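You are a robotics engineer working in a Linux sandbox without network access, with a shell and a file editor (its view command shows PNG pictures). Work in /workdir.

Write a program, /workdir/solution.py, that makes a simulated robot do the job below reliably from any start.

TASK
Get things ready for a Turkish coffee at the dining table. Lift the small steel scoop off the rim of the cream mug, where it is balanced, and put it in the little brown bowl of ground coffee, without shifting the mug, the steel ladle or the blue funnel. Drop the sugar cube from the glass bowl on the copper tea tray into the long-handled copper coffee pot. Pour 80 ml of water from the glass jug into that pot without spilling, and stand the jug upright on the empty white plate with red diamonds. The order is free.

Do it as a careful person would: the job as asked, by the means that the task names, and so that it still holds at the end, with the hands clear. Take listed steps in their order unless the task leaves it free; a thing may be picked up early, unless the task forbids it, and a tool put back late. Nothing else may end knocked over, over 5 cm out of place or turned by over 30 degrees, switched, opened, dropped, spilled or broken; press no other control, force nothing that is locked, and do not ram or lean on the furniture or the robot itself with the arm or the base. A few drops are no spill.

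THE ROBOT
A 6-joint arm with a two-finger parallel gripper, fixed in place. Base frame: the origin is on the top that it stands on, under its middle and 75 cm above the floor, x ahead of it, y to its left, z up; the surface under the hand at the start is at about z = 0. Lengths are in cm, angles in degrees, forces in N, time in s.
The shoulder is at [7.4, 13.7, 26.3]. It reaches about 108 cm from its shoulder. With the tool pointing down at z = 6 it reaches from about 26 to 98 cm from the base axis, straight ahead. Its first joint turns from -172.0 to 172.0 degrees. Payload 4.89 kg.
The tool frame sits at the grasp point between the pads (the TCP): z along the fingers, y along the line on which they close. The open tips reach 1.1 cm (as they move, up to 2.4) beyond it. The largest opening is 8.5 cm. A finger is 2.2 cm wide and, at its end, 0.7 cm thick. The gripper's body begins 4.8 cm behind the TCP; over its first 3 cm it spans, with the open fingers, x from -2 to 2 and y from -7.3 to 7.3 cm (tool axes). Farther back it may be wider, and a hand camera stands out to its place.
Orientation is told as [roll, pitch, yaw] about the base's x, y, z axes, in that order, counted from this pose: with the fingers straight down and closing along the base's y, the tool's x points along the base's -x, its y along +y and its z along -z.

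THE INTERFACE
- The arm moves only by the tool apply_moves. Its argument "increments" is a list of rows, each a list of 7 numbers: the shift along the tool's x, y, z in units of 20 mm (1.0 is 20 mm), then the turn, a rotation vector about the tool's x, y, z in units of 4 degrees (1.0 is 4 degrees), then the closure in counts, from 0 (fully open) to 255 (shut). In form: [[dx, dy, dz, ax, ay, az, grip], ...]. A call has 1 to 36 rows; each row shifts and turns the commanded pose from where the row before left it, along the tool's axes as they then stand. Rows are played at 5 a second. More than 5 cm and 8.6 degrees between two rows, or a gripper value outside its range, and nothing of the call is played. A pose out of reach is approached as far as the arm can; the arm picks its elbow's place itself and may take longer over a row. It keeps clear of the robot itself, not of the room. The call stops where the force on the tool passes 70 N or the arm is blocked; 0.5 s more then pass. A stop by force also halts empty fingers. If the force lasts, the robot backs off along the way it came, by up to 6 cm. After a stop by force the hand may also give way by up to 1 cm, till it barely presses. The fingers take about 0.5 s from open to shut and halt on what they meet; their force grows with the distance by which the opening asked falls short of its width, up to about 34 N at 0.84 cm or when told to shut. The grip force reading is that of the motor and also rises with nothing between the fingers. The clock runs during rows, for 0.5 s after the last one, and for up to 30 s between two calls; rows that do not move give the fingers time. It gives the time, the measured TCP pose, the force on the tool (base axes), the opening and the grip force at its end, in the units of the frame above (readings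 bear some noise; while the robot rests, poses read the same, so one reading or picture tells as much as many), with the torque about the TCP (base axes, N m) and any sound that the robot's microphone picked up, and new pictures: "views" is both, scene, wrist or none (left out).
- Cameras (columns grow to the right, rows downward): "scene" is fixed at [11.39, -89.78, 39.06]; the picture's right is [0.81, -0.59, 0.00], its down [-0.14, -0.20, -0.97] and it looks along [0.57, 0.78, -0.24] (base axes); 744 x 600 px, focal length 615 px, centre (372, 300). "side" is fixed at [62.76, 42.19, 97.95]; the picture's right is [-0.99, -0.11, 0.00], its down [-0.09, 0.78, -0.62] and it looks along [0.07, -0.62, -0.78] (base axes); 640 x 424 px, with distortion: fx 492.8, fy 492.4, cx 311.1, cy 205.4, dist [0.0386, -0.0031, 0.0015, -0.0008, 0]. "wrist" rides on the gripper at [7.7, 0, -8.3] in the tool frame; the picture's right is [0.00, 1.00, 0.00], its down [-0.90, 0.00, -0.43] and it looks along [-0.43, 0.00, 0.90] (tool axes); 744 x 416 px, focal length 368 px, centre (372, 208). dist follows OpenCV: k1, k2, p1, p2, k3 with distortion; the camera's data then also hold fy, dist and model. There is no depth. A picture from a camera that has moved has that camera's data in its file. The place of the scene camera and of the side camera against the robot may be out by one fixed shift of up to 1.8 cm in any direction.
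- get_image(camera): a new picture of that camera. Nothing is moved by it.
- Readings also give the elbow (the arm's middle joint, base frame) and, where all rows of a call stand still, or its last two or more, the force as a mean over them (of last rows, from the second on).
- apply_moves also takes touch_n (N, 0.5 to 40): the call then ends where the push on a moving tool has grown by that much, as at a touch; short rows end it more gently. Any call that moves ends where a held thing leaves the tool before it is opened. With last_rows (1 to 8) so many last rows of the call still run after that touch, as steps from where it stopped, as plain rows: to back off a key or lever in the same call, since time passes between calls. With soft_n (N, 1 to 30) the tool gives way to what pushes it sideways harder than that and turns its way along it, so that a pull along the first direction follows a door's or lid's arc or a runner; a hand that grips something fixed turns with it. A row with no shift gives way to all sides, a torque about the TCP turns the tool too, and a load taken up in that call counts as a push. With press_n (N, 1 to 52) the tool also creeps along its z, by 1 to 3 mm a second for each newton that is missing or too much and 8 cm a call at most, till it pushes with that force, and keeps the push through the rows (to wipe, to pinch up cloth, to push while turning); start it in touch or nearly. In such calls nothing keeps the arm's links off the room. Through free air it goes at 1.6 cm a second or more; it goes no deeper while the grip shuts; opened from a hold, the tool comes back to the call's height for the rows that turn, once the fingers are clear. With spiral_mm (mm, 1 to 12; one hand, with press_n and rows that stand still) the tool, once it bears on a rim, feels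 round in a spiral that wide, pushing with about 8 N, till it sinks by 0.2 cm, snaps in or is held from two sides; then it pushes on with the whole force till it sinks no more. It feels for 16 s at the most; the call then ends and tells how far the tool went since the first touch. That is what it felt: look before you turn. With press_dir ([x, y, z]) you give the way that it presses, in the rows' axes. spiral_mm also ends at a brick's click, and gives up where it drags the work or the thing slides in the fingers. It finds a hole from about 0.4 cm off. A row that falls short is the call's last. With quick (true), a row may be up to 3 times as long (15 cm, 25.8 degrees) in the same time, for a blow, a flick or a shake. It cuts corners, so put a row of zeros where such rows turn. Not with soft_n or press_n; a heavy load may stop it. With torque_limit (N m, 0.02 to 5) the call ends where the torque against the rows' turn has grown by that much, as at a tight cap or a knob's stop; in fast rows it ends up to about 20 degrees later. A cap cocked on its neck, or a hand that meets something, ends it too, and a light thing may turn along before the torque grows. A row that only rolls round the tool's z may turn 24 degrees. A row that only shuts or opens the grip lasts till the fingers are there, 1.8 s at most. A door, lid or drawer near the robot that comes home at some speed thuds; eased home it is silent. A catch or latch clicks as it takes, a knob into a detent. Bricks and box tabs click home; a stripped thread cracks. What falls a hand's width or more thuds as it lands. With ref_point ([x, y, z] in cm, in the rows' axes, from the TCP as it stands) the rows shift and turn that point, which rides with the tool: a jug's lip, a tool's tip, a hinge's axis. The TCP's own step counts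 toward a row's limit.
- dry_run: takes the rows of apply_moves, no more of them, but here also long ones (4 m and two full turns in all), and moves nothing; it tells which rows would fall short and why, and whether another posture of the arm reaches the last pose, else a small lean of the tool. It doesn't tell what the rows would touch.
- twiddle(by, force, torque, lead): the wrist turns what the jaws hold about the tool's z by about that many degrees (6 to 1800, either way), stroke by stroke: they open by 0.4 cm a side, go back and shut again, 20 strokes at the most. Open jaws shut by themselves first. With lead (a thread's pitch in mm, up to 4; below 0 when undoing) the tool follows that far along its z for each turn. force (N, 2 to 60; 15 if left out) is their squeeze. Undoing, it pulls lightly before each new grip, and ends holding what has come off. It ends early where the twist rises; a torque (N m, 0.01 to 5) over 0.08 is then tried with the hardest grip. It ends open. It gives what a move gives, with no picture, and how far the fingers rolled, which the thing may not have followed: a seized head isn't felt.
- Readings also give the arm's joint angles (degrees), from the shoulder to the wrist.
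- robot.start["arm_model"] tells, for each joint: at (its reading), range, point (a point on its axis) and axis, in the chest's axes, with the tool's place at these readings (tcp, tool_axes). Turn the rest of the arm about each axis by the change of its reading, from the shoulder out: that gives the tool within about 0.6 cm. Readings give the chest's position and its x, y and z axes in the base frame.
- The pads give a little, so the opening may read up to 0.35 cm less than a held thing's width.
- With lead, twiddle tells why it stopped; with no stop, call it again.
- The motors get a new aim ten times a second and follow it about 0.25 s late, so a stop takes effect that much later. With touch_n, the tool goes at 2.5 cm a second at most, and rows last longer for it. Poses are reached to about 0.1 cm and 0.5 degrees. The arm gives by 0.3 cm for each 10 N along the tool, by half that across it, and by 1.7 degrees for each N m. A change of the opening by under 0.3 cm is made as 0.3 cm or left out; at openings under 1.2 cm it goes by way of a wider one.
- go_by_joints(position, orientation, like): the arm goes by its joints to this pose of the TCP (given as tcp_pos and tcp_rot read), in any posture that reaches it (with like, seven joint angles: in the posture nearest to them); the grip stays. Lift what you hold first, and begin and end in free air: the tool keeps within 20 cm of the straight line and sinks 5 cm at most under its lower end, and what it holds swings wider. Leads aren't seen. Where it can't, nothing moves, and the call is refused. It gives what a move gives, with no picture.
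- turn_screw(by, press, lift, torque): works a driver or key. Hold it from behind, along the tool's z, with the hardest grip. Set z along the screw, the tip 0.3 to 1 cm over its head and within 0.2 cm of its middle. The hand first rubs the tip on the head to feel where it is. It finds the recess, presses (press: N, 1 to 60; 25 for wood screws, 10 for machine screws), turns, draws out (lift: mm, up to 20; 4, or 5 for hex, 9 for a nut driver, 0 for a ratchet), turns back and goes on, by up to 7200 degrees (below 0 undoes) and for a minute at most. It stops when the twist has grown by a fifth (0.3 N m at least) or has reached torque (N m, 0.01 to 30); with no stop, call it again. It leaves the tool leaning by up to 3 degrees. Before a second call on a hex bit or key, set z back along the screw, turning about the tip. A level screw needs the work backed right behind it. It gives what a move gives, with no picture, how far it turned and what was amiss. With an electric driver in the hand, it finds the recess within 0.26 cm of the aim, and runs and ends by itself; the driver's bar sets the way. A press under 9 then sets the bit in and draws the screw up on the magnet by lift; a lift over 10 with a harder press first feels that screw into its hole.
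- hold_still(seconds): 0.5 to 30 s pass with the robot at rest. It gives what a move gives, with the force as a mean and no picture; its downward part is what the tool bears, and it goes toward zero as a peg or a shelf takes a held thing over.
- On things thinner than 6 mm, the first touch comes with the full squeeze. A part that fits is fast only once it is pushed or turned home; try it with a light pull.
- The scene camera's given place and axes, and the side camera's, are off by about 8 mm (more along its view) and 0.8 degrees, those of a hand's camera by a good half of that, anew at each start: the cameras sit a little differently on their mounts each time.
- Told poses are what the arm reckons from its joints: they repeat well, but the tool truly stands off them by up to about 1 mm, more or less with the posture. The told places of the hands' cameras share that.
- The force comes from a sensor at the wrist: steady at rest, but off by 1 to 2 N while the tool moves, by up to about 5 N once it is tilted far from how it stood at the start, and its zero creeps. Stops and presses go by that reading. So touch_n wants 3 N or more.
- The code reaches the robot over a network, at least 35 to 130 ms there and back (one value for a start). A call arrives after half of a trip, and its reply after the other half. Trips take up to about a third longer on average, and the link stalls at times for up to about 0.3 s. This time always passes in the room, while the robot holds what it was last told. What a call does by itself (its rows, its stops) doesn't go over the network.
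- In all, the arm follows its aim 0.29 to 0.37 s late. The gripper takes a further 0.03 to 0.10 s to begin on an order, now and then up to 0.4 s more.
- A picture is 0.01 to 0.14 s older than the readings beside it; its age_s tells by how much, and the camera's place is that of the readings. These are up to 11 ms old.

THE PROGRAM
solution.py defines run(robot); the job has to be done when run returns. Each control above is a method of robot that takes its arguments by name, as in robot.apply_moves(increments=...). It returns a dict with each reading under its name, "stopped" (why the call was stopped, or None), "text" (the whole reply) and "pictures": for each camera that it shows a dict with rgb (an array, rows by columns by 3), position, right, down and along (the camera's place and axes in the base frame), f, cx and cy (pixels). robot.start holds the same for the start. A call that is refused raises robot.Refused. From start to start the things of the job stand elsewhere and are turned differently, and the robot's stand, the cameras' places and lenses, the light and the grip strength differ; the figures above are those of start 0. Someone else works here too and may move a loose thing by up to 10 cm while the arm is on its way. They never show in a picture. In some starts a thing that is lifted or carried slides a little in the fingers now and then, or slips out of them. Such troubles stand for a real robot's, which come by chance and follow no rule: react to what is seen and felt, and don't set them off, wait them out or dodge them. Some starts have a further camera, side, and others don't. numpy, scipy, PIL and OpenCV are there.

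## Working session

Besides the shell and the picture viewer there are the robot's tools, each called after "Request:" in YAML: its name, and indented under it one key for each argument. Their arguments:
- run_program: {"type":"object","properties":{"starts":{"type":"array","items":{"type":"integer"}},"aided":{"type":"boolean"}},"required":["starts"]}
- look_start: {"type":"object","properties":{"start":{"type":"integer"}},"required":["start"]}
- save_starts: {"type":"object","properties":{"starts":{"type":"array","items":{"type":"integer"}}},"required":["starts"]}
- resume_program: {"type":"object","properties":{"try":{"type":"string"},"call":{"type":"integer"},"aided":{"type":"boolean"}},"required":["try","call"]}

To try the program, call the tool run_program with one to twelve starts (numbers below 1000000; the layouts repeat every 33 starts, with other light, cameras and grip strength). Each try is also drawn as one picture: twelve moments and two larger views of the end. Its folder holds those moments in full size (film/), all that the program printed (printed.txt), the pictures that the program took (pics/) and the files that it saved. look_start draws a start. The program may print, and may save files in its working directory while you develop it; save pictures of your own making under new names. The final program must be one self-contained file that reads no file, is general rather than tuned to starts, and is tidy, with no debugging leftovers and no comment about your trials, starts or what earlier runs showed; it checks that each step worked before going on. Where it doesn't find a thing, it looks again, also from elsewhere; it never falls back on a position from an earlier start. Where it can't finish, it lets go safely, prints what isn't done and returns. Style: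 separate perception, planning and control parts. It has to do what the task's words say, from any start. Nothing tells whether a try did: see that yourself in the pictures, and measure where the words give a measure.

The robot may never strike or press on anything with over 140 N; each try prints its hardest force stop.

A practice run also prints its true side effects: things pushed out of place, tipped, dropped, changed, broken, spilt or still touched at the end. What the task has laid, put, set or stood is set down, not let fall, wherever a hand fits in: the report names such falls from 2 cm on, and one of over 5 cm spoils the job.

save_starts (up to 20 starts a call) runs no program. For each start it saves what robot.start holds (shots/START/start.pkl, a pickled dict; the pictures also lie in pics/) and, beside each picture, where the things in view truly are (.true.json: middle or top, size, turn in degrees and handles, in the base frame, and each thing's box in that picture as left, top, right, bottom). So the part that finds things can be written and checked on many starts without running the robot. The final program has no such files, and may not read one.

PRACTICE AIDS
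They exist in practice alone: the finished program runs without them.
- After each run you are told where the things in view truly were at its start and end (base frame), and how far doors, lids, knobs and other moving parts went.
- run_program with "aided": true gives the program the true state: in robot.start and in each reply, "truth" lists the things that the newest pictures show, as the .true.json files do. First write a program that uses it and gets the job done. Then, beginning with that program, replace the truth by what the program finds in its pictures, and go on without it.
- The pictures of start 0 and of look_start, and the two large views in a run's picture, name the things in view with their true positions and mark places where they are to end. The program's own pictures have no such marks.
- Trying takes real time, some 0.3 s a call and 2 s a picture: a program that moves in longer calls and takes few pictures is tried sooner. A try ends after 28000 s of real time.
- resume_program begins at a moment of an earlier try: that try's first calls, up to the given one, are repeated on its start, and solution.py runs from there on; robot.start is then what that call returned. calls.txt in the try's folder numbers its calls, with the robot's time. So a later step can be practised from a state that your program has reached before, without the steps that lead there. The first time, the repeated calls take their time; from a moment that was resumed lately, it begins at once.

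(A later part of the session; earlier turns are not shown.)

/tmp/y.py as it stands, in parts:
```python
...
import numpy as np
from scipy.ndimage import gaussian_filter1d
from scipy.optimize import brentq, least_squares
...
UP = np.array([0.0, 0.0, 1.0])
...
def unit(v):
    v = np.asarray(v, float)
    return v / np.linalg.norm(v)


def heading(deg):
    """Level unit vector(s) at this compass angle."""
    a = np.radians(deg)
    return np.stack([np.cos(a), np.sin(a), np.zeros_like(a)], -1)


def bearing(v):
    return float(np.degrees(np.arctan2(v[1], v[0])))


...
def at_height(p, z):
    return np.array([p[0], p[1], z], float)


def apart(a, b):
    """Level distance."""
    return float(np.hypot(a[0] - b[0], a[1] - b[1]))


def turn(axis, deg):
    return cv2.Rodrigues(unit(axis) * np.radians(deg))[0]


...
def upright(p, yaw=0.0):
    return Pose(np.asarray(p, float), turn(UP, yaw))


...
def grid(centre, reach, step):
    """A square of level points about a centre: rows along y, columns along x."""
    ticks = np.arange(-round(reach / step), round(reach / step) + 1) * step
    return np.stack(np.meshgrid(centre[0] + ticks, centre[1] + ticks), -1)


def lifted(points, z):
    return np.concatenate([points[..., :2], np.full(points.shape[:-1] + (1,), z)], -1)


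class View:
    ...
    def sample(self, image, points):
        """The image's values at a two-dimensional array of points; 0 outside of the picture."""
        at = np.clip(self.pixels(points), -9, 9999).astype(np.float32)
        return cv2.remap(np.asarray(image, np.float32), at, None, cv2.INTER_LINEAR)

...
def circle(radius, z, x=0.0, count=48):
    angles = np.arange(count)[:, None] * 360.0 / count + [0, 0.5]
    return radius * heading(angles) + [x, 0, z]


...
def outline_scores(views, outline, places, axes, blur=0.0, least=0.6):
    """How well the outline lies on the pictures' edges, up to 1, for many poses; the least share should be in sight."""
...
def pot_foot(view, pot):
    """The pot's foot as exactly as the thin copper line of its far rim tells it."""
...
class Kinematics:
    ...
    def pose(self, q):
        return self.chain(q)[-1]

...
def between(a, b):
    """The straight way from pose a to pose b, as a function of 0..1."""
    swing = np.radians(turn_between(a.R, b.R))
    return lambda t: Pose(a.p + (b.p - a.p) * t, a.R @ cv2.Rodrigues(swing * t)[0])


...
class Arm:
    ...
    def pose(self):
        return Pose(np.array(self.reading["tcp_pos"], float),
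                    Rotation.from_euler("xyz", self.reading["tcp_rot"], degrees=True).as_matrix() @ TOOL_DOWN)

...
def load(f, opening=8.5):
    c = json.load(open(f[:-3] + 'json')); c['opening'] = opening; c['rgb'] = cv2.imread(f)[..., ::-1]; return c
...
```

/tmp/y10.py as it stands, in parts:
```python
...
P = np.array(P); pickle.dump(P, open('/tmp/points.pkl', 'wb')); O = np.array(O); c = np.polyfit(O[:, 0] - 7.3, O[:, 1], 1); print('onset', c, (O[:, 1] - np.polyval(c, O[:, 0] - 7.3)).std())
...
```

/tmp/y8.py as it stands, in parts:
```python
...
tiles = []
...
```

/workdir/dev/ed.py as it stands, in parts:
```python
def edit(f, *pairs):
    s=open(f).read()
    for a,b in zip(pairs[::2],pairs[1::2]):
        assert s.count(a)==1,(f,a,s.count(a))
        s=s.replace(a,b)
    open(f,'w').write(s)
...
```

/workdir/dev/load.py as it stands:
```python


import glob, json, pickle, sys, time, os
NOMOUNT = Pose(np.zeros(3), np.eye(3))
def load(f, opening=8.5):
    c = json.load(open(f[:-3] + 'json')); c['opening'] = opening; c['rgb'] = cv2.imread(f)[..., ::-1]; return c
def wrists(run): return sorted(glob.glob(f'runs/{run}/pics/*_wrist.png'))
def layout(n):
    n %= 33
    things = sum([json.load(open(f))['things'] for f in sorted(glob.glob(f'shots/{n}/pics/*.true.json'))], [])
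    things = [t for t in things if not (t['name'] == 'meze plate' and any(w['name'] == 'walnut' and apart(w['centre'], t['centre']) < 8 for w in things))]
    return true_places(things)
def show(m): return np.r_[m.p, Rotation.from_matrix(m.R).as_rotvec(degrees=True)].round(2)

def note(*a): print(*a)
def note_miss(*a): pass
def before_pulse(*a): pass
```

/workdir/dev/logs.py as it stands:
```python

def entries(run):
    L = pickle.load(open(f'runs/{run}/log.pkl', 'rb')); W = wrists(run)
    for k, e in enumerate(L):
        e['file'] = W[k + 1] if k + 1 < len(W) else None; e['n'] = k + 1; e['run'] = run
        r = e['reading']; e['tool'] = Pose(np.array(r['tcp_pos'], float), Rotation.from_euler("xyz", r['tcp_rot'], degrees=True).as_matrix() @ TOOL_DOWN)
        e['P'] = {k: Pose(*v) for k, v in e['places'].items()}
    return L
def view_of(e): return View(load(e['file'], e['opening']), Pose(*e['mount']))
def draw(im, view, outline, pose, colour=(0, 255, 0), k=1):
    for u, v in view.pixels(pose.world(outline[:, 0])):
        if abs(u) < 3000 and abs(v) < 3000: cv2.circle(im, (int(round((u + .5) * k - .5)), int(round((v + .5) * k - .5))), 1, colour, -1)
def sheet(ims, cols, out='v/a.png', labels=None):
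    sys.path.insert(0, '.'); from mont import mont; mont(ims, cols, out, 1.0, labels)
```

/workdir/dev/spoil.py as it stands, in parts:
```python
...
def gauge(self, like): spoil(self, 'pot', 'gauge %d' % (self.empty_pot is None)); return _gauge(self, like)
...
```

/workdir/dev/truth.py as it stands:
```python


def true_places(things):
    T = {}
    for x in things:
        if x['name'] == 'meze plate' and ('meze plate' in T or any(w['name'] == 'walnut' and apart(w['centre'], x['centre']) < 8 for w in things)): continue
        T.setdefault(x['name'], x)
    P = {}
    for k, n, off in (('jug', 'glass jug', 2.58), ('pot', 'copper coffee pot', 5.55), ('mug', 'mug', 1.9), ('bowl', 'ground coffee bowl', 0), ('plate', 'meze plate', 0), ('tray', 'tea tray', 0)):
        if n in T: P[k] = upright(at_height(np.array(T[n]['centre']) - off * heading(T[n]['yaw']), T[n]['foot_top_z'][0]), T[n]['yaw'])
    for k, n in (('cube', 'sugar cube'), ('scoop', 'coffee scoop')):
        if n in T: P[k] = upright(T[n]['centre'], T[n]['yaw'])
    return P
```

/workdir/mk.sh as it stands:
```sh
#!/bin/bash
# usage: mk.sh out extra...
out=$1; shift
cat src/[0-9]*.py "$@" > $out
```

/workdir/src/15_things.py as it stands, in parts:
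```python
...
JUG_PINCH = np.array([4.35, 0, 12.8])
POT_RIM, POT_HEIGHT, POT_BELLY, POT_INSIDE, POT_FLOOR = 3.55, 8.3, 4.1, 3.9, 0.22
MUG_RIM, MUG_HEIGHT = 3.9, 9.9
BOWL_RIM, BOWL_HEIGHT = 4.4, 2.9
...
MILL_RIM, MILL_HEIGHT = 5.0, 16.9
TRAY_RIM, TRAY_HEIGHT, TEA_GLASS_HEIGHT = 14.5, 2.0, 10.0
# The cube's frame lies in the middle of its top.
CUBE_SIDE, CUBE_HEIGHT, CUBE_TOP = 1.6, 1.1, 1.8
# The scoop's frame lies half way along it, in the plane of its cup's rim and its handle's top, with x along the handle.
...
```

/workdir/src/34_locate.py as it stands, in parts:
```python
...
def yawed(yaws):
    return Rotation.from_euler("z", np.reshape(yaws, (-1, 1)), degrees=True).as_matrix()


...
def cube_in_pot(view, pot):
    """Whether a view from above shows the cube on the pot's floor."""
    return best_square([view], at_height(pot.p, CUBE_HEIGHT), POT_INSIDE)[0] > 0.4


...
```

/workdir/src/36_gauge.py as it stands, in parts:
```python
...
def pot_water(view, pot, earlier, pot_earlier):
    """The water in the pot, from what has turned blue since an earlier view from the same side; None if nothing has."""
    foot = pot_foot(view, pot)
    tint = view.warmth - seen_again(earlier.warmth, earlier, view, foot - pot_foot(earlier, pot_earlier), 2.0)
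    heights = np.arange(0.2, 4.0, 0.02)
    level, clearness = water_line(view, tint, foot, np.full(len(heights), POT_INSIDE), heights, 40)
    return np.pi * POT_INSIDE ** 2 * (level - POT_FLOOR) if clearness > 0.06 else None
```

```bash
cd /workdir; cat > /tmp/x4.py <<'EOF'
import json, glob
for s in range(33):
    fs = glob.glob(f'shots/{s}/**/*.true.json', recursive=True); T = {}
    for f in fs:
        j = json.load(open(f)); j = j if isinstance(j, list) else j.get('things', j)
        for t in j: T[t['name']] = t
    if s == 0: print([k for k in T]); print([T[k] for k in T if 'sugar' in k])
    try:
        c = T['sugar cube']; b = [T[k] for k in T if 'sugar' in k and 'bowl' in k][0]; tr = [T[k] for k in T if 'tea tray' in k][0]
        d = np.array(b['centre']) - c['centre']; e = np.array(tr['centre']) - c['centre']
        print(s, c['centre'], c['yaw'], 'bowl in cube frame', (d @ turn(UP, c['yaw'])).round(2), 'tray', (e @ turn(UP, c['yaw'])).round(1))
    except Exception as x: print(s, repr(x))
EOF
./mk.sh /tmp/y.py dev/truth.py dev/load.py /tmp/x4.py; python3 /tmp/y.py | cut -c1-900
```

```text
['ladle', 'funnel', 'mug', 'coffee scoop', 'ground coffee bowl', 'sugar cube', 'copper coffee pot', 'glass jug', 'meze plate']
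[{'name': 'sugar cube', 'centre': [46.1, -39.4, 1.5], 'size': [1.6, 1.6, 1.1], 'yaw': 4.0, 'tilt': 0, 'foot_top_z': [0.9, 2.0], 'box': [350, 489, 369, 498]}]
0 IndexError('list index out of range')
1 IndexError('list index out of range')
2 IndexError('list index out of range')
3 IndexError('list index out of range')
4 IndexError('list index out of range')
5 [46.1, -39.4, 1.5] 4.0 bowl in cube frame [0.96 0.84 0.5 ] tray [ 1.4  7.3 -0.5]
6 IndexError('list index out of range')
7 IndexError('list index out of range')
8 IndexError('list index out of range')
9 [46.1, -39.4, 1.5] 4.0 bowl in cube frame [0.96 0.84 0.5 ] tray [ 1.4  7.3 -0.5]
10 IndexError('list index out of range')
11 IndexError('list index out of range')
12 IndexError('list index out of range')
13 [46.1, -39.4, 1.5] 4.0 bowl in cube frame [0.96 0.84 0.5 ] tray [ 1.4  7.3 -0.5]
14 IndexError('list index out of range')
15 IndexError('list index out of range')
16 IndexError('list index out of range')
17 IndexError('list index out of range')
18 IndexError('list index out of range')
19 IndexError('list index out of range')
20 IndexError('list index out of range')
21 IndexError('list index out of range')
22 IndexError('list index out of range')
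23 IndexError('list index out of range')
24 [46.1, -39.4, 1.5] 4.0 bowl in cube frame [0.96 0.84 0.5 ] tray [ 1.4  7.3 -0.5]
25 IndexError('list index out of range')
26 IndexError('list index out of range')
27 IndexError('list index out of range')
28 IndexError('list index out of range')
29 IndexError('list index out of range')
30 IndexError('list index out of range')
31 IndexError('list index out of range')
32 [46.1, -39.4, 1.5] 4.0 bowl in cube frame [0.96 0.84 0.5 ] tray [ 1.4  7.3 -0.5]
```

```bash
cd /workdir; cat > /tmp/x4.py <<'EOF'
import json, glob
seen = set(); ims = []; lab = []
for run in sorted(glob.glob('runs/01[789]*') + glob.glob('runs/02[0-2]*')):
    try: L = entries(run[5:])
    except Exception as x: continue
    for e in L:
        T = {t['name']: t for t in e['truth'] or []}
        if 'drop_cube/reach' in e['tag'] and 'sugar cube' in T:
            c = T['sugar cube']; b = [T[k] for k in T if 'sugar' in k and 'bowl' in k]
            if not b: continue
            d = np.array(b[0]['centre']) - c['centre']; key = (tuple(c['centre']), c['yaw'])
            if apart(e['tool'].p, c['centre']) > 1 or c['centre'][2] < 1.2: continue
            print(run, c['centre'], c['yaw'], (d @ turn(UP, c['yaw'])).round(2), b[0]['size'], b[0]['foot_top_z'], 'tool yaw', round(e['tool'].yaw))
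            if key not in seen and e['file']: seen.add(key); ims.append(cv2.resize(load(e['file'], 3)['rgb'][60:360, 200:540], None, fx=1.3, fy=1.3)); lab.append(run[5:])
            break
sheet(ims[:6], 3, labels=lab[:6])
EOF
./mk.sh /tmp/y.py dev/truth.py dev/load.py dev/logs.py /tmp/x4.py; python3 /tmp/y.py | cut -c1-200
```

```text
runs/018_start10 [46.1, -39.4, 1.5] 4.0 [0.96 0.84 0.5 ] [10.0, 9.5, 3.2] [0.4, 3.6] tool yaw 5
runs/018_start11 [46.1, -39.4, 1.5] 4.0 [0.96 0.84 0.5 ] [10.0, 9.5, 3.2] [0.4, 3.6] tool yaw 3
runs/018_start14 [46.1, -39.4, 1.5] 4.0 [0.96 0.84 0.5 ] [10.0, 9.5, 3.2] [0.4, 3.6] tool yaw 4
runs/018_start38 [46.1, -39.4, 1.5] 4.0 [0.96 0.84 0.5 ] [10.0, 9.5, 3.2] [0.4, 3.6] tool yaw 4
runs/018_start46 [46.1, -39.4, 1.5] 4.0 [0.96 0.84 0.5 ] [10.0, 9.5, 3.2] [0.4, 3.6] tool yaw 4
runs/018_start56 [59.8, 23.5, 1.5] -131.0 [0.91 0.79 0.5 ] [10.0, 9.5, 3.2] [0.4, 3.6] tool yaw 139
runs/018_start6 [46.1, -39.4, 1.5] 4.0 [0.96 0.84 0.5 ] [10.0, 9.5, 3.2] [0.4, 3.6] tool yaw 3
runs/018_start60 [59.8, 23.5, 1.5] -131.0 [0.91 0.79 0.5 ] [10.0, 9.5, 3.2] [0.4, 3.6] tool yaw 140
runs/018_start8 [46.1, -39.4, 1.5] 4.0 [0.96 0.84 0.5 ] [10.0, 9.5, 3.2] [0.4, 3.6] tool yaw 3
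runs/019_start10 [46.1, -39.4, 1.5] 4.0 [0.96 0.84 0.5 ] [10.0, 9.5, 3.2] [0.4, 3.6] tool yaw 4
runs/019_start15 [46.1, -39.4, 1.5] 4.0 [0.96 0.84 0.5 ] [10.0, 9.5, 3.2] [0.4, 3.6] tool yaw 4
runs/019_start17 [46.1, -39.4, 1.5] 4.0 [0.96 0.84 0.5 ] [10.0, 9.5, 3.2] [0.4, 3.6] tool yaw 5
runs/019_start18 [46.1, -39.4, 1.5] 4.0 [0.96 0.84 0.5 ] [10.0, 9.5, 3.2] [0.4, 3.6] tool yaw 4
runs/019_start19 [46.1, -39.4, 1.5] 4.0 [0.96 0.84 0.5 ] [10.0, 9.5, 3.2] [0.4, 3.6] tool yaw 4
runs/019_start20 [46.1, -39.4, 1.5] 4.0 [0.96 0.84 0.5 ] [10.0, 9.5, 3.2] [0.4, 3.6] tool yaw -87
runs/019_start21 [46.1, -39.4, 1.5] 4.0 [0.96 0.84 0.5 ] [10.0, 9.5, 3.2] [0.4, 3.6] tool yaw 4
runs/019_start38 [46.1, -39.4, 1.5] 4.0 [0.96 0.84 0.5 ] [10.0, 9.5, 3.2] [0.4, 3.6] tool yaw 4
runs/019_start40 [46.1, -39.4, 1.5] 4.0 [0.96 0.84 0.5 ] [10.0, 9.5, 3.2] [0.4, 3.6] tool yaw 5
runs/019_start56 [59.8, 23.5, 1.5] -131.0 [0.91 0.79 0.5 ] [10.0, 9.5, 3.2] [0.4, 3.6] tool yaw 139
runs/019_start62 [66.8, 30.6, 1.5] -131.0 [0.91 0.79 0.5 ] [10.0, 9.5, 3.2] [0.4, 3.6] tool yaw 138
runs/019_start8 [46.1, -39.4, 1.5] 4.0 [0.96 0.84 0.5 ] [10.0, 9.5, 3.2] [0.4, 3.6] tool yaw 4
runs/020_start23 [59.7, 23.6, 1.5] -131.0 [0.98 0.85 0.5 ] [10.0, 9.5, 3.2] [0.4, 3.6] tool yaw 139
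runs/020_start29 [66.8, 30.6, 1.5] -131.0 [0.91 0.79 0.5 ] [10.0, 9.5, 3.2] [0.4, 3.6] tool yaw 139
runs/020_start4 [46.1, -39.4, 1.5] 4.0 [0.96 0.84 0.5 ] [10.0, 9.5, 3.2] [0.4, 3.6] tool yaw 4
runs/020_start9 [46.1, -39.4, 1.5] 4.0 [0.96 0.84 0.5 ] [10.0, 9.5, 3.2] [0.4, 3.6] tool yaw -86
runs/021_start1 [46.1, -39.4, 1.5] 4.0 [0.96 0.84 0.5 ] [10.0, 9.5, 3.2] [0.4, 3.6] tool yaw 4
runs/021_start27 [59.7, 23.6, 1.5] -131.0 [0.98 0.85 0.5 ] [10.0, 9.5, 3.2] [0.4, 3.6] tool yaw 139
runs/021_start9 [46.1, -39.4, 1.5] 4.0 [0.96 0.84 0.5 ] [10.0, 9.5, 3.2] [0.4, 3.6] tool yaw -86
runs/022_start22 [46.1, -39.4, 1.5] 4.0 [0.96 0.84 0.5 ] [10.0, 9.5, 3.2] [0.4, 3.6] tool yaw 4
runs/022_start24 [46.1, -39.4, 1.5] 4.0 [0.96 0.84 0.5 ] [10.0, 9.5, 3.2] [0.4, 3.6] tool yaw 4
runs/022_start25 [46.1, -39.4, 1.5] 4.0 [0.96 0.84 0.5 ] [10.0, 9.5, 3.2] [0.4, 3.6] tool yaw 4
runs/022_start26 [46.1, -39.4, 1.5] 4.0 [0.96 0.84 0.5 ] [10.0, 9.5, 3.2] [0.4, 3.6] tool yaw 3
runs/022_start28 [46.1, -39.4, 1.5] 4.0 [0.96 0.84 0.5 ] [10.0, 9.5, 3.2] [0.4, 3.6] tool yaw 4
runs/022_start30 [46.1, -39.4, 1.5] 4.0 [0.96 0.84 0.5 ] [10.0, 9.5, 3.2] [0.4, 3.6] tool yaw 4
```

View /workdir/v/a.png

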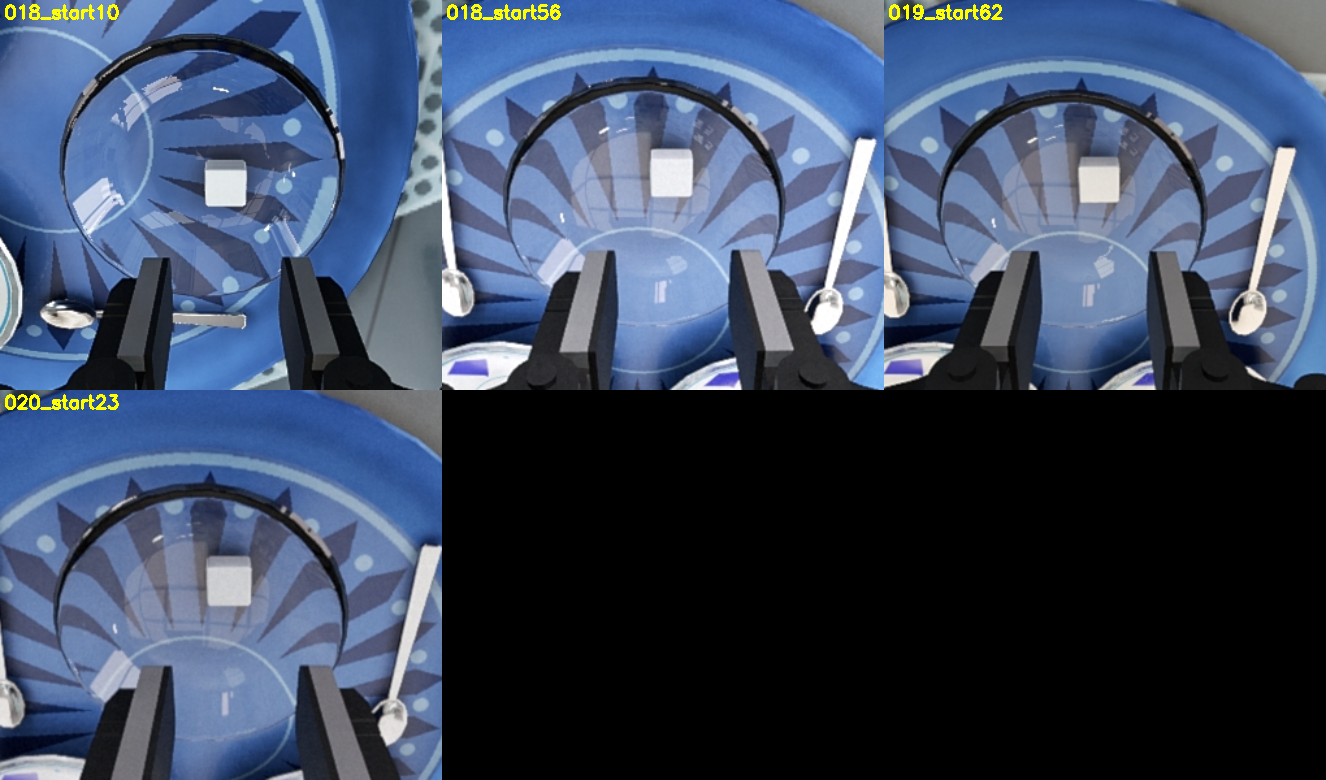

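```bash
cd /workdir; cat src/32_outline.py; cat dev/ed.py; cat dev/fake.py
```

```text
def strokes(corners, spacing=0.4):
    """An outline: short strokes (start, end) along the line through these corners."""
    corners = np.asarray(corners, float)
    parts = []
    for a, b in zip(corners, corners[1:]):
        count = max(1, round(np.linalg.norm(b - a) / spacing))
        starts = a + (np.arange(count)[:, None] + 0.5) / count * (b - a)
        parts.append(np.stack([starts, starts + 0.02 * unit(b - a)], 1))
    return np.vstack(parts)


def circle(radius, z, x=0.0, count=48):
    angles = np.arange(count)[:, None] * 360.0 / count + [0, 0.5]
    return radius * heading(angles) + [x, 0, z]


def bar(start, end, width):
    """The two sides of a handle from one (x, z) to another."""
    return np.vstack([strokes([(start[0], y, start[1]), (end[0], y, end[1])]) for y in (-width / 2, width / 2)])


def outline_scores(views, outline, places, axes, blur=0.0, least=0.6):
    """How well the outline lies on the pictures' edges, up to 1, for many poses; the least share should be in sight."""
    points = np.einsum("mij,nkj->mnki", axes, outline, optimize=True) + places[:, None, None]
    scores = []
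    for view in views:
        at = view.pixels(points)
        stroke = (at[:, :, 1] - at[:, :, 0]) @ [1, 1j]
        edges = view.sample(blurred(view.edges, blur) if blur else view.edges, points[:, :, 0]) @ [1, 1j]
        seen = view.sees(points[:, :, 0])
        along = -(edges * np.exp(-2j * np.angle(stroke))).real * seen
        scores.append(along.sum(1) / np.maximum(seen.sum(1), least * len(outline)))
    return np.mean(scores, axis=0)


def fit_outline(views, outline, guess, doubt):
    """Score and pose of the best fit near a guess. The doubt is that of its x, y, z, roll, pitch and yaw."""
    random = np.random.default_rng(0)
    best, scatter = np.zeros((1, 6)), np.diag(np.square(doubt, dtype=float))
    for blur in (3, 3, 2, 2, 1.2, 1.2, 0.7, 0.7, 0, 0, 0):
        trials = np.vstack([best[:1], random.multivariate_normal(best.mean(0), scatter, 500)])
        axes = guess.R @ Rotation.from_euler("xyz", trials[:, 3:], degrees=True).as_matrix()
        scores = outline_scores(views, outline, guess.world(trials[:, :3]), axes, blur)
        best = trials[np.argsort(-scores)[:30]]
        scatter = 1.2 * np.cov(best.T) + 0.15 * scatter
    k = np.argmax(scores)
    return float(scores[k]), Pose(guess.world(trials[k, :3]), axes[k])
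def edit(f, *pairs):
    s=open(f).read()
    for a,b in zip(pairs[::2],pairs[1::2]):
        assert s.count(a)==1,(f,a,s.count(a))
        s=s.replace(a,b)
    open(f,'w').write(s)
def between(f,a,b,new):
    s=open(f).read(); i=s.index(a); j=s.index(b,i) if b else len(s); open(f,'w').write(s[:i]+new+s[j:])

class FakeRobot:
    class Refused(Exception): pass
    def __init__(self, s):
        self.start = pickle.load(open(f'shots/{s}/start.pkl', 'rb')); self.kin = Kinematics(self.start); self.t = 0; self.bad = []
        self.pose = Pose(np.array(self.start['tcp_pos']), Rotation.from_euler("xyz", self.start['tcp_rot'], degrees=True).as_matrix() @ TOOL_DOWN); self.w = 8.5; self.marks = []
    def reply(self, stop=None):
        return dict(stopped=stop, tcp_pos=self.pose.p, tcp_rot=Rotation.from_matrix(self.pose.R @ TOOL_DOWN.T).as_euler('xyz', degrees=True), gripper_width=self.w, contact_force=[0, 0, 9], t=self.t, **{'mean force': [0, 0, 0]})
    def apply_moves(self, increments, views, touch_n=None):
        assert len(increments) <= 36
        for r in increments:
            r = np.array(r); assert np.linalg.norm(r[:3]) <= 2.5 and np.linalg.norm(r[3:6]) <= 2.15, r
            self.pose = self.pose.then(Pose(r[:3] * 2, Rotation.from_rotvec(r[3:6] * 4, degrees=True).as_matrix()))
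            q = self.kin.joints(self.pose, False)
            if q is None or np.linalg.norm(self.kin.pose(q).p - self.pose.p) > 0.05 or self.kin.gap_to_self(q, J[0].planner.load) < 0: self.bad.append((self.pose.p.round(), J[0].hold and J[0].hold.name))
        self.t += 0.2 * len(increments) + 0.6
        o = np.interp(r[6], [0, 130, 150, 255], [8.5, 4.16, 3.47, 0]); self.w = {0: 0.5, 1.2: 1.6}.get(round(o, 1), o)
        return self.reply('touch' if touch_n and self.pose.p[2] < 4.5 else None) if not (touch_n and self.pose.p[2] < 4.5) else self.touch()
    def touch(self): self.pose = Pose(at_height(self.pose.p, 3.4), self.pose.R); return self.reply('touch')
    def hold_still(self, seconds): self.t += 1; return self.reply()
class FakeView:
    def __init__(self, tool): self.pose = tool.then(CAMERA_IN_TOOL)
def fake_water(view, pot, earlier, pot_earlier):
    c = view.pose.local(pot.world(circle(3.6, 8.3)[:, 0])); u = c[:, :2] / c[:, 2:] * 368
    j = view.pose.local(J[0].arm.pose.world(J[0].planner.load[:, :3])); j = j[:, :2] / np.maximum(j[:, 2:], .5) * 368; hull = cv2.convexHull(j[:126].astype(np.float32))
    J[0].info.append(f"px {(np.array([372, 208]) - np.abs(u)).min():.0f}/{min(-cv2.pointPolygonTest(hull, tuple(map(float, x)), True) for x in u):.0f} d{np.linalg.norm(view.pose.p - earlier.pose.p):.1f}")
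    return J[0].water + (50 if J[0].water == 0 else 30)
J = []
def fake_run(s, shift={}):
    T = layout(s); T0 = {'tray': upright([71.4, 24.7, 0]), 'cube': upright([66.8, 30.5, 0])} if s % 33 == 29 else {'tray': upright([64, 17, 0]), 'cube': upright([59.5, 23, 0])} if s % 33 in (23, 27) else layout(13)
    for k in ('tray', 'cube'): T.setdefault(k, T0.get(k))
    T['scoop'] = upright(T['mug'].p, T['scoop'].yaw).then(SCOOP_ON_MUG); T['cube'] = upright(at_height(T['cube'].p, 2), T['cube'].yaw)
    T['mill'] = upright([91, 34, 0] if s % 33 == 29 else [84, 29, 0] if s % 33 in (23, 27) else [23.5, -25, 0])
    for k, d in shift.items(): T[k] = T[k].shifted(np.r_[d, 0])
    r = FakeRobot(s); g = globals(); r.kin.gap_to_self = lambda q, load: J[0].planner.gap_to_self(q, load)
    Scout.view = lambda self: FakeView(self.arm.pose); Scout.candidates = lambda self, name: [T[{'scoop': 'mug', 'cube': 'tray'}.get(name, name)].p]
    g['calibrate_mount'] = lambda v: NOMOUNT; g['locate'] = lambda name, *a: T[name]; g['confirm'] = lambda name, v, p: p
    g['jug_level'] = lambda *a: 6.8; g['jug_slide'] = lambda *a: (0.4, 0.5); g['past_jug'] = lambda v, j: v; g['note'] = lambda *a: None
    g['pot_water'] = fake_water; g['cube_in_pot'] = lambda v, p, c=[0]: c.__setitem__(0, c[0] + 1) or c[0] > 1; g['scoop_in_bowl'] = lambda *a: True
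    J[:] = [Job(r)]; job = J[0]; at = job.attempt; info = job.info = []
    def attempt(step):
        t0 = time.process_time(); x = at(step); info.append(f'{r.t:.0f}({time.process_time() - t0:.0f})')
        if step == job.pour_water and job.hold: info.append(f'pitch {np.degrees(np.arcsin(job.hold.gripped.R[1, 2])):.0f} h {job.hold.handle}')
        return x
    job.attempt = attempt; print(s, end=' '); job.run(); print('     ', *info, 'BAD' * bool(r.bad), r.bad[:2])
```

```bash
cd /workdir; cp -r src /tmp/src_before_1230; cat > /tmp/e.py <<'EOF'
import sys; sys.path.insert(0,'dev'); from ed import *
edit('src/15_things.py', "POT_RIM, POT_HEIGHT, POT_BELLY, POT_INSIDE, POT_FLOOR = 3.55, 8.3, 4.1, 3.9, 0.22\n",
"POT_RIM, POT_HEIGHT, POT_BELLY = 3.55, 8.3, 4.1\nPOT_INSIDE = np.array([(3.9, 0.28), (3.9, 1.55), (3.36, 4.0)])      # radius, z\n",
"TRAY_RIM, TRAY_HEIGHT, TEA_GLASS_HEIGHT = 14.5, 2.0, 10.0\n", "TRAY_RIM, TRAY_HEIGHT, TEA_GLASS_HEIGHT = 14.5, 2.0, 10.0\nSUGAR_BOWL_RIM, SUGAR_BOWL_HEIGHT = 4.85, 3.6\n")
edit('src/34_locate.py', "CUBE_HEIGHT), POT_INSIDE)[0] > 0.4\n", '''CUBE_HEIGHT), POT_INSIDE[0, 0])[0] > 0.4


def sugar_bowl_round(views, cube):
    """The middle of the glass bowl that the cube lies in, or None."""
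    feet = lifted(grid(cube.p, 2.4, 0.15), 0).reshape(-1, 3)
    scores = outline_scores(views, circle(SUGAR_BOWL_RIM, SUGAR_BOWL_HEIGHT), feet, yawed(np.zeros(len(feet))), 1.5)
    return feet[scores.argmax()] if scores.max() > 0.25 else None
''')
between('src/36_gauge.py', "    heights = np.arange(0.2, 4.0, 0.02)\n    level, clearness = water_line(view, tint, foot, np.full", None,
'''    heights = np.arange(POT_INSIDE[0, 1], POT_INSIDE[-1, 1], 0.02)
    radius = np.interp(heights, POT_INSIDE[:, 1], POT_INSIDE[:, 0])
    level, clearness = water_line(view, tint, foot, radius, heights, 36)
    volumes = cumulative_trapezoid(np.pi * radius ** 2, heights, initial=0)
    return float(np.interp(level, heights, volumes)) if clearness > 0.05 else None
''')
edit('src/10_head.py', "from scipy.ndimage", "from scipy.integrate import cumulative_trapezoid\nfrom scipy.ndimage")
EOF
python3 /tmp/e.py; cat > /tmp/x4.py <<'EOF'
import glob
D = pickle.load(open('/tmp/gauge.pkl', 'rb')); R = pickle.load(open('/tmp/pulses.pkl', 'rb')); P = pickle.load(open('/tmp/points.pkl', 'rb'))
_wl = water_line; C = []
def water_line(*a): r = _wl(*a); C.append(r[1]); return r
out = []
for n, d in enumerate(D):
    pk = d['peek']
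    if d['run'] == '022_start22': pk = [pk[k] for k in (0, 1, 2, 4)]
    if d['run'] == '022_start25': pk = [pk[0]] + pk[2:]
    out += [pot_water(v, p, *pk[0]) for v, p in pk[1:]] + [pot_water(*d['side'][1], *d['side'][0])]
res = np.array(out) - P[:, 1]
for k in (0, 1): print(k, res[P[:, 0] == k].round(), res[P[:, 0] == k].mean(), res[P[:, 0] == k].std())
print(np.round(C, 2))
for run in sorted(glob.glob('runs/019*') + glob.glob('runs/02[0-3]*')):
    try: L = entries(run[5:])
    except Exception as x: continue
    for k, e in enumerate(L):
        T = {t['name']: t for t in e['truth'] or []}
        if 'drop_cube/reach' in e['tag'] and 'sugar cube' in T and e['file']:
            c = upright(T['sugar cube']['centre']); b = [T[k] for k in T if 'sugar' in k and 'bowl' in k]
            views = [view_of(x) for x in L[k - 2:k]]
            feet = lifted(grid(c.p, 2.4, 0.15), 0).reshape(-1, 3); o = []
            for r, z in ((4.85, 3.6), (4.95, 3.6), (4.75, 3.6)):
                s = outline_scores(views, circle(r, z), feet, yawed(np.zeros(len(feet))), 1.5); o += [round(s.max(), 2), b and (feet[s.argmax()] - b[0]['centre'])[:2].round(2)]
            print(run, c.p, *o)
EOF
./mk.sh /tmp/y.py dev/truth.py dev/load.py dev/logs.py /tmp/x4.py; python3 /tmp/y.py | cut -c1-200
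```

```text
0 [  2.   4.  -1.  -0.   2.  -1.   3.  -1.  -3.   3.  -6.   6.  -8.  -3.
   5.  -3.   0.  -5.   3.   1.  -1.  -4.  13.  -3.  -6.   6.   1.  -9.
  -2.  -4. -16.  -3.] -0.9125044705975642 5.268916637420958
1 [ 4.  1. -3. -4.  1. -2. -4.  2. -3. -5. -1. -2.] -1.3349264058920518 2.574397436402361
[0.14 0.11 0.1  0.18 0.12 0.09 0.18 0.13 0.13 0.14 0.17 0.12 0.12 0.1
 0.13 0.09 0.1  0.14 0.1  0.09 0.14 0.11 0.11 0.11 0.14 0.11 0.12 0.07
 0.15 0.09 0.11 0.08 0.17 0.15 0.13 0.1  0.17 0.15 0.13 0.11 0.17 0.17
 0.12 0.1 ]
runs/019_start10 [ 46.1 -39.4   1.5] 0.38 [0.   0.15] 0.35 [0.   0.15] 0.3 [0.   0.15]
runs/019_start15 [ 46.1 -39.4   1.5] 0.38 [0.15 0.  ] 0.34 [0.15 0.  ] 0.31 [0. 0.]
runs/019_start17 [ 46.1 -39.4   1.5] 0.38 [0.   0.15] 0.36 [0.   0.15] 0.31 [0.   0.15]
runs/019_start18 [ 46.1 -39.4   1.5] 0.38 [0.   0.15] 0.35 [0.   0.15] 0.32 [0. 0.]
runs/019_start19 [ 46.1 -39.4   1.5] 0.37 [ 0.   -0.15] 0.34 [ 0.   -0.15] 0.32 [ 0.   -0.15]
runs/019_start20 [ 46.1 -39.4   1.5] 0.39 [0.   0.15] 0.34 [0.   0.15] 0.34 [0.   0.15]
runs/019_start21 [ 46.1 -39.4   1.5] 0.39 [ 0.   -0.15] 0.36 [ 0.   -0.15] 0.32 [ 0.   -0.15]
runs/019_start38 [ 46.1 -39.4   1.5] 0.4 [-0.15  0.  ] 0.37 [-0.15  0.  ] 0.33 [-0.15  0.  ]
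runs/019_start40 [ 46.1 -39.4   1.5] 0.38 [0. 0.] 0.36 [0. 0.] 0.31 [0. 0.]
runs/019_start56 [59.8 23.5  1.5] 0.37 [0. 0.] 0.33 [0. 0.] 0.32 [ 0.   -0.15]
runs/019_start62 [66.8 30.6  1.5] 0.38 [0. 0.] 0.35 [-0.15  0.  ] 0.31 [ 0.   -0.15]
runs/019_start8 [ 46.1 -39.4   1.5] 0.39 [0.   0.15] 0.34 [0.   0.15] 0.34 [0.   0.15]
runs/020_start23 [59.7 23.6  1.5] 0.37 [ 0.15 -0.05] 0.35 [0.15 0.1 ] 0.32 [ 0.15 -0.05]
runs/020_start29 [66.8 30.6  1.5] 0.38 [ 0.  -0.3] 0.34 [ 0.  -0.3] 0.33 [ 0.  -0.3]
runs/020_start4 [ 46.1 -39.4   1.5] 0.39 [0. 0.] 0.34 [0. 0.] 0.34 [-0.15  0.  ]
runs/020_start9 [ 46.1 -39.4   1.5] 0.36 [0.   0.15] 0.33 [0.15 0.15] 0.33 [0. 0.]
runs/021_start1 [ 46.1 -39.4   1.5] 0.4 [-0.15 -0.15] 0.4 [-0.15 -0.15] 0.3 [-0.15 -0.15]
runs/021_start1 [ 86.2 -33.8   0.6] 0.1 [37.8  4. ] 0.1 [37.8  4. ] 0.09 [38.4   2.95]
runs/021_start27 [59.7 23.6  1.5] 0.36 [ 0.   -0.05] 0.33 [ 0.   -0.05] 0.32 [ 0.15 -0.2 ]
runs/021_start27 [46.4 -2.1  0.6] 0.09 [-14.25 -23.05] 0.08 [-14.25 -23.05] 0.08 [-14.25 -23.05]
runs/021_start9 [ 46.1 -39.4   1.5] 0.37 [0.   0.15] 0.33 [0.15 0.15] 0.32 [0.   0.15]
runs/021_start9 [ 70.6 -31.9   0.6] 0.08 [26.05  8.2 ] 0.06 [23.95  4.3 ] 0.09 [26.05  8.05]
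runs/022_start22 [ 46.1 -39.4   1.5] 0.39 [ 0.   -0.15] 0.35 [ 0.   -0.15] 0.34 [ 0.   -0.15]
runs/022_start22 [ 46.1 -39.4   1.5] 0.38 [-0.15  0.  ] 0.34 [-0.15 -0.15] 0.34 [-0.15  0.  ]
runs/022_start24 [ 46.1 -39.4   1.5] 0.38 [0.15 0.  ] 0.34 [0.15 0.  ] 0.34 [0.15 0.  ]
runs/022_start24 [ 46.1 -39.4   1.5] 0.38 [0.15 0.  ] 0.33 [0.15 0.  ] 0.33 [0.15 0.  ]
runs/022_start25 [ 46.1 -39.4   1.5] 0.37 [0.15 0.15] 0.33 [0. 0.] 0.32 [0. 0.]
runs/022_start25 [ 46.1 -39.4   1.5] 0.37 [0.15 0.15] 0.33 [0. 0.] 0.31 [0. 0.]
runs/022_start25 [ 35.8 -48.1   0.6] 0.08 [-10.75 -10.6 ] 0.09 [-10.75 -10.6 ] 0.08 [-10.9 -10. ]
runs/022_start26 [ 46.1 -39.4   1.5] 0.39 [-0.15  0.  ] 0.35 [-0.15  0.  ] 0.34 [-0.15  0.  ]
runs/022_start26 [ 46.1 -39.4   1.5] 0.39 [-0.15  0.  ] 0.36 [-0.15  0.  ] 0.34 [0. 0.]
runs/022_start28 [ 46.1 -39.4   1.5] 0.39 [0. 0.] 0.35 [0. 0.] 0.33 [0. 0.]
runs/022_start28 [ 46.1 -39.4   1.5] 0.39 [0. 0.] 0.35 [0. 0.] 0.32 [0. 0.]
runs/022_start28 [ 58.  -50.7   0.6] 0.08 [  9.15 -10.65] 0.08 [  9.15 -10.65] 0.07 [  8.85 -10.65]
runs/022_start30 [ 46.1 -39.4   1.5] 0.37 [0.   0.15] 0.33 [0.   0.15] 0.32 [-0.15  0.  ]
runs/022_start30 [ 46.1 -39.4   1.5] 0.38 [0.   0.15] 0.35 [0.   0.15] 0.33 [0.   0.15]
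```

```bash
cd /workdir; cat > /tmp/x4.py <<'EOF'
D = pickle.load(open('/tmp/gauge.pkl', 'rb')); P = pickle.load(open('/tmp/points.pkl', 'rb')); H = np.arange(-1.5, 4.0, 0.02)
def wall(v, f, im, half=50): return v.sample(im, f + 3.9 * heading(bearing(f - v.pose.p) + np.linspace(-half, half, 101)) + H[:, None, None] * UP)
k = 0; tiles = []
for n, d in enumerate(D):
    pk = d['peek']
    if d['run'] == '022_start22': pk = [pk[k] for k in (0, 1, 2, 4)]
    if d['run'] == '022_start25': pk = [pk[0]] + pk[2:]
    V = [0] + list(P[(P[:, 4] == n) & (P[:, 0] == 0), 1]); row = []
    for (v, p), ml in zip(pk, V):
        f = pot_foot(v, p); dirn = unit(at_height(f - v.pose.p, 0))
        w = pot_water(v, p, *pk[0]) or 0
        print(d['run'], f'{ml:5.1f} err {w - ml:5.1f} foot {(f - d["T"].p) @ dirn:6.3f} outline {(p.p - d["T"].p) @ dirn:6.3f} cam', (v.pose.p - pk[0][0].pose.p).round(1))
        t = np.clip(wall(v, f, np.exp(v.logs) - 8) * 1.6, 0, 255).astype(np.uint8)[::-1].copy(); cv2.putText(t, f'{ml:.0f} {w - ml:+.0f}', (2, 14), 0, .5, (255, 255, 0)); t[int((H[-1] - 2) / .02), :10] = 255; row.append(t)
    if n >= 6: tiles.append(np.hstack(row))
cv2.imwrite('v/a.png', np.vstack([np.hstack(tiles[k:k + 3]) for k in (0, 3)])[..., ::-1])
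EOF
./mk.sh /tmp/y.py dev/truth.py dev/load.py dev/logs.py /tmp/x4.py; python3 /tmp/y.py | cut -c1-200
```

```text
019_start19   0.0 err   0.0 foot -0.167 outline -0.172 cam [0. 0. 0.]
019_start19  55.3 err   1.7 foot -0.160 outline -0.156 cam [-0.1  0.6  0.2]
019_start19  67.0 err   4.2 foot -0.164 outline -0.155 cam [-0.1  0.6  0.2]
019_start40   0.0 err   0.0 foot -0.086 outline -0.159 cam [0. 0. 0.]
019_start40  52.6 err  -1.5 foot -0.091 outline -0.103 cam [-0.5  0.1  0.9]
019_start40  70.0 err  -0.4 foot -0.099 outline -0.186 cam [-0.5  0.1  0.9]
019_start21   0.0 err   0.0 foot -0.001 outline -0.073 cam [0. 0. 0.]
019_start21  51.5 err   2.1 foot  0.007 outline -0.008 cam [ 0.1  0.  -0.1]
019_start21  66.4 err  -0.5 foot  0.013 outline -0.065 cam [0.2 0.1 0.1]
019_start21  73.0 err   3.1 foot -0.008 outline -0.017 cam [ 0.1 -0.   0. ]
019_start10   0.0 err   0.0 foot  0.101 outline  0.008 cam [0. 0. 0.]
019_start10  49.1 err  -0.9 foot  0.110 outline  0.024 cam [-0.1 -0.   0.1]
019_start10  69.5 err  -2.5 foot  0.086 outline  0.010 cam [-0.   0.   0.2]
019_start10  75.0 err   2.5 foot  0.119 outline  0.014 cam [-0.  -0.1  0.1]
019_start20   0.0 err   0.0 foot -0.166 outline -0.171 cam [0. 0. 0.]
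019_start20  62.0 err  -5.7 foot -0.113 outline -0.095 cam [-0.4 -0.2  0.1]
019_start20  75.0 err   6.3 foot -0.129 outline -0.109 cam [-0.3 -0.2  0.2]
019_start38   0.0 err   0.0 foot -0.208 outline -0.289 cam [0. 0. 0.]
019_start38  66.9 err  -8.5 foot -0.186 outline -0.259 cam [-0.3  0.1  0.6]
019_start38  78.0 err  -3.0 foot -0.216 outline -0.302 cam [-0.4  0.   0.6]
022_start22   0.0 err   0.0 foot -0.141 outline -0.203 cam [0. 0. 0.]
022_start22  50.5 err   5.2 foot -0.150 outline -0.169 cam [-0.   0.3 -0. ]
022_start22  69.8 err  -2.5 foot -0.140 outline -0.188 cam [-0.3  0.2  0.7]
022_start22  83.0 err   0.4 foot -0.166 outline -0.276 cam [-0.4  0.3  0.7]
022_start28   0.0 err   0.0 foot -0.058 outline -0.126 cam [0. 0. 0.]
022_start28  62.2 err  -5.1 foot -0.074 outline -0.127 cam [ 1.1  0.2 -0. ]
022_start28  80.1 err   3.2 foot -0.089 outline -0.156 cam [-0.3 -0.6  0.7]
022_start28  85.0 err   0.9 foot -0.091 outline -0.140 cam [-0.5 -0.6  1.2]
022_start30   0.0 err   0.0 foot  0.010 outline -0.014 cam [0. 0. 0.]
022_start30  51.0 err  -1.0 foot  0.000 outline -0.072 cam [-0.2 -0.5  0. ]
022_start30  77.2 err  -4.4 foot -0.031 outline -0.130 cam [-0.1 -0.2  0.1]
022_start30  86.0 err  13.1 foot -0.014 outline -0.117 cam [-0.  -0.2  0.2]
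022_start25   0.0 err   0.0 foot  0.103 outline  0.005 cam [0. 0. 0.]
022_start25  49.5 err  -3.5 foot  0.087 outline  0.008 cam [-0.5 -0.6  1. ]
022_start25  81.2 err  -6.0 foot  0.076 outline -0.019 cam [-0.5 -0.5  0.9]
022_start25  90.0 err   6.4 foot  0.077 outline -0.019 cam [-0.5 -0.6  1. ]
022_start24   0.0 err   0.0 foot -0.029 outline -0.079 cam [0. 0. 0.]
022_start24  51.4 err   1.2 foot -0.009 outline -0.059 cam [-0.1  0.2  0.1]
022_start24  74.8 err  -9.1 foot -0.013 outline -0.051 cam [0.1 0.2 0.2]
022_start24  91.0 err  -1.6 foot -0.037 outline -0.035 cam [-0.   0.3  0.2]
022_start26   0.0 err   0.0 foot  0.013 outline -0.094 cam [0. 0. 0.]
022_start26  41.5 err  -4.4 foot -0.002 outline -0.107 cam [0.1 0.3 0. ]
022_start26  82.5 err -15.6 foot -0.019 outline -0.113 cam [-0.1  0.3  0.3]
022_start26  96.0 err  -3.1 foot -0.019 outline -0.097 cam [-0.1  0.2  0. ]
```

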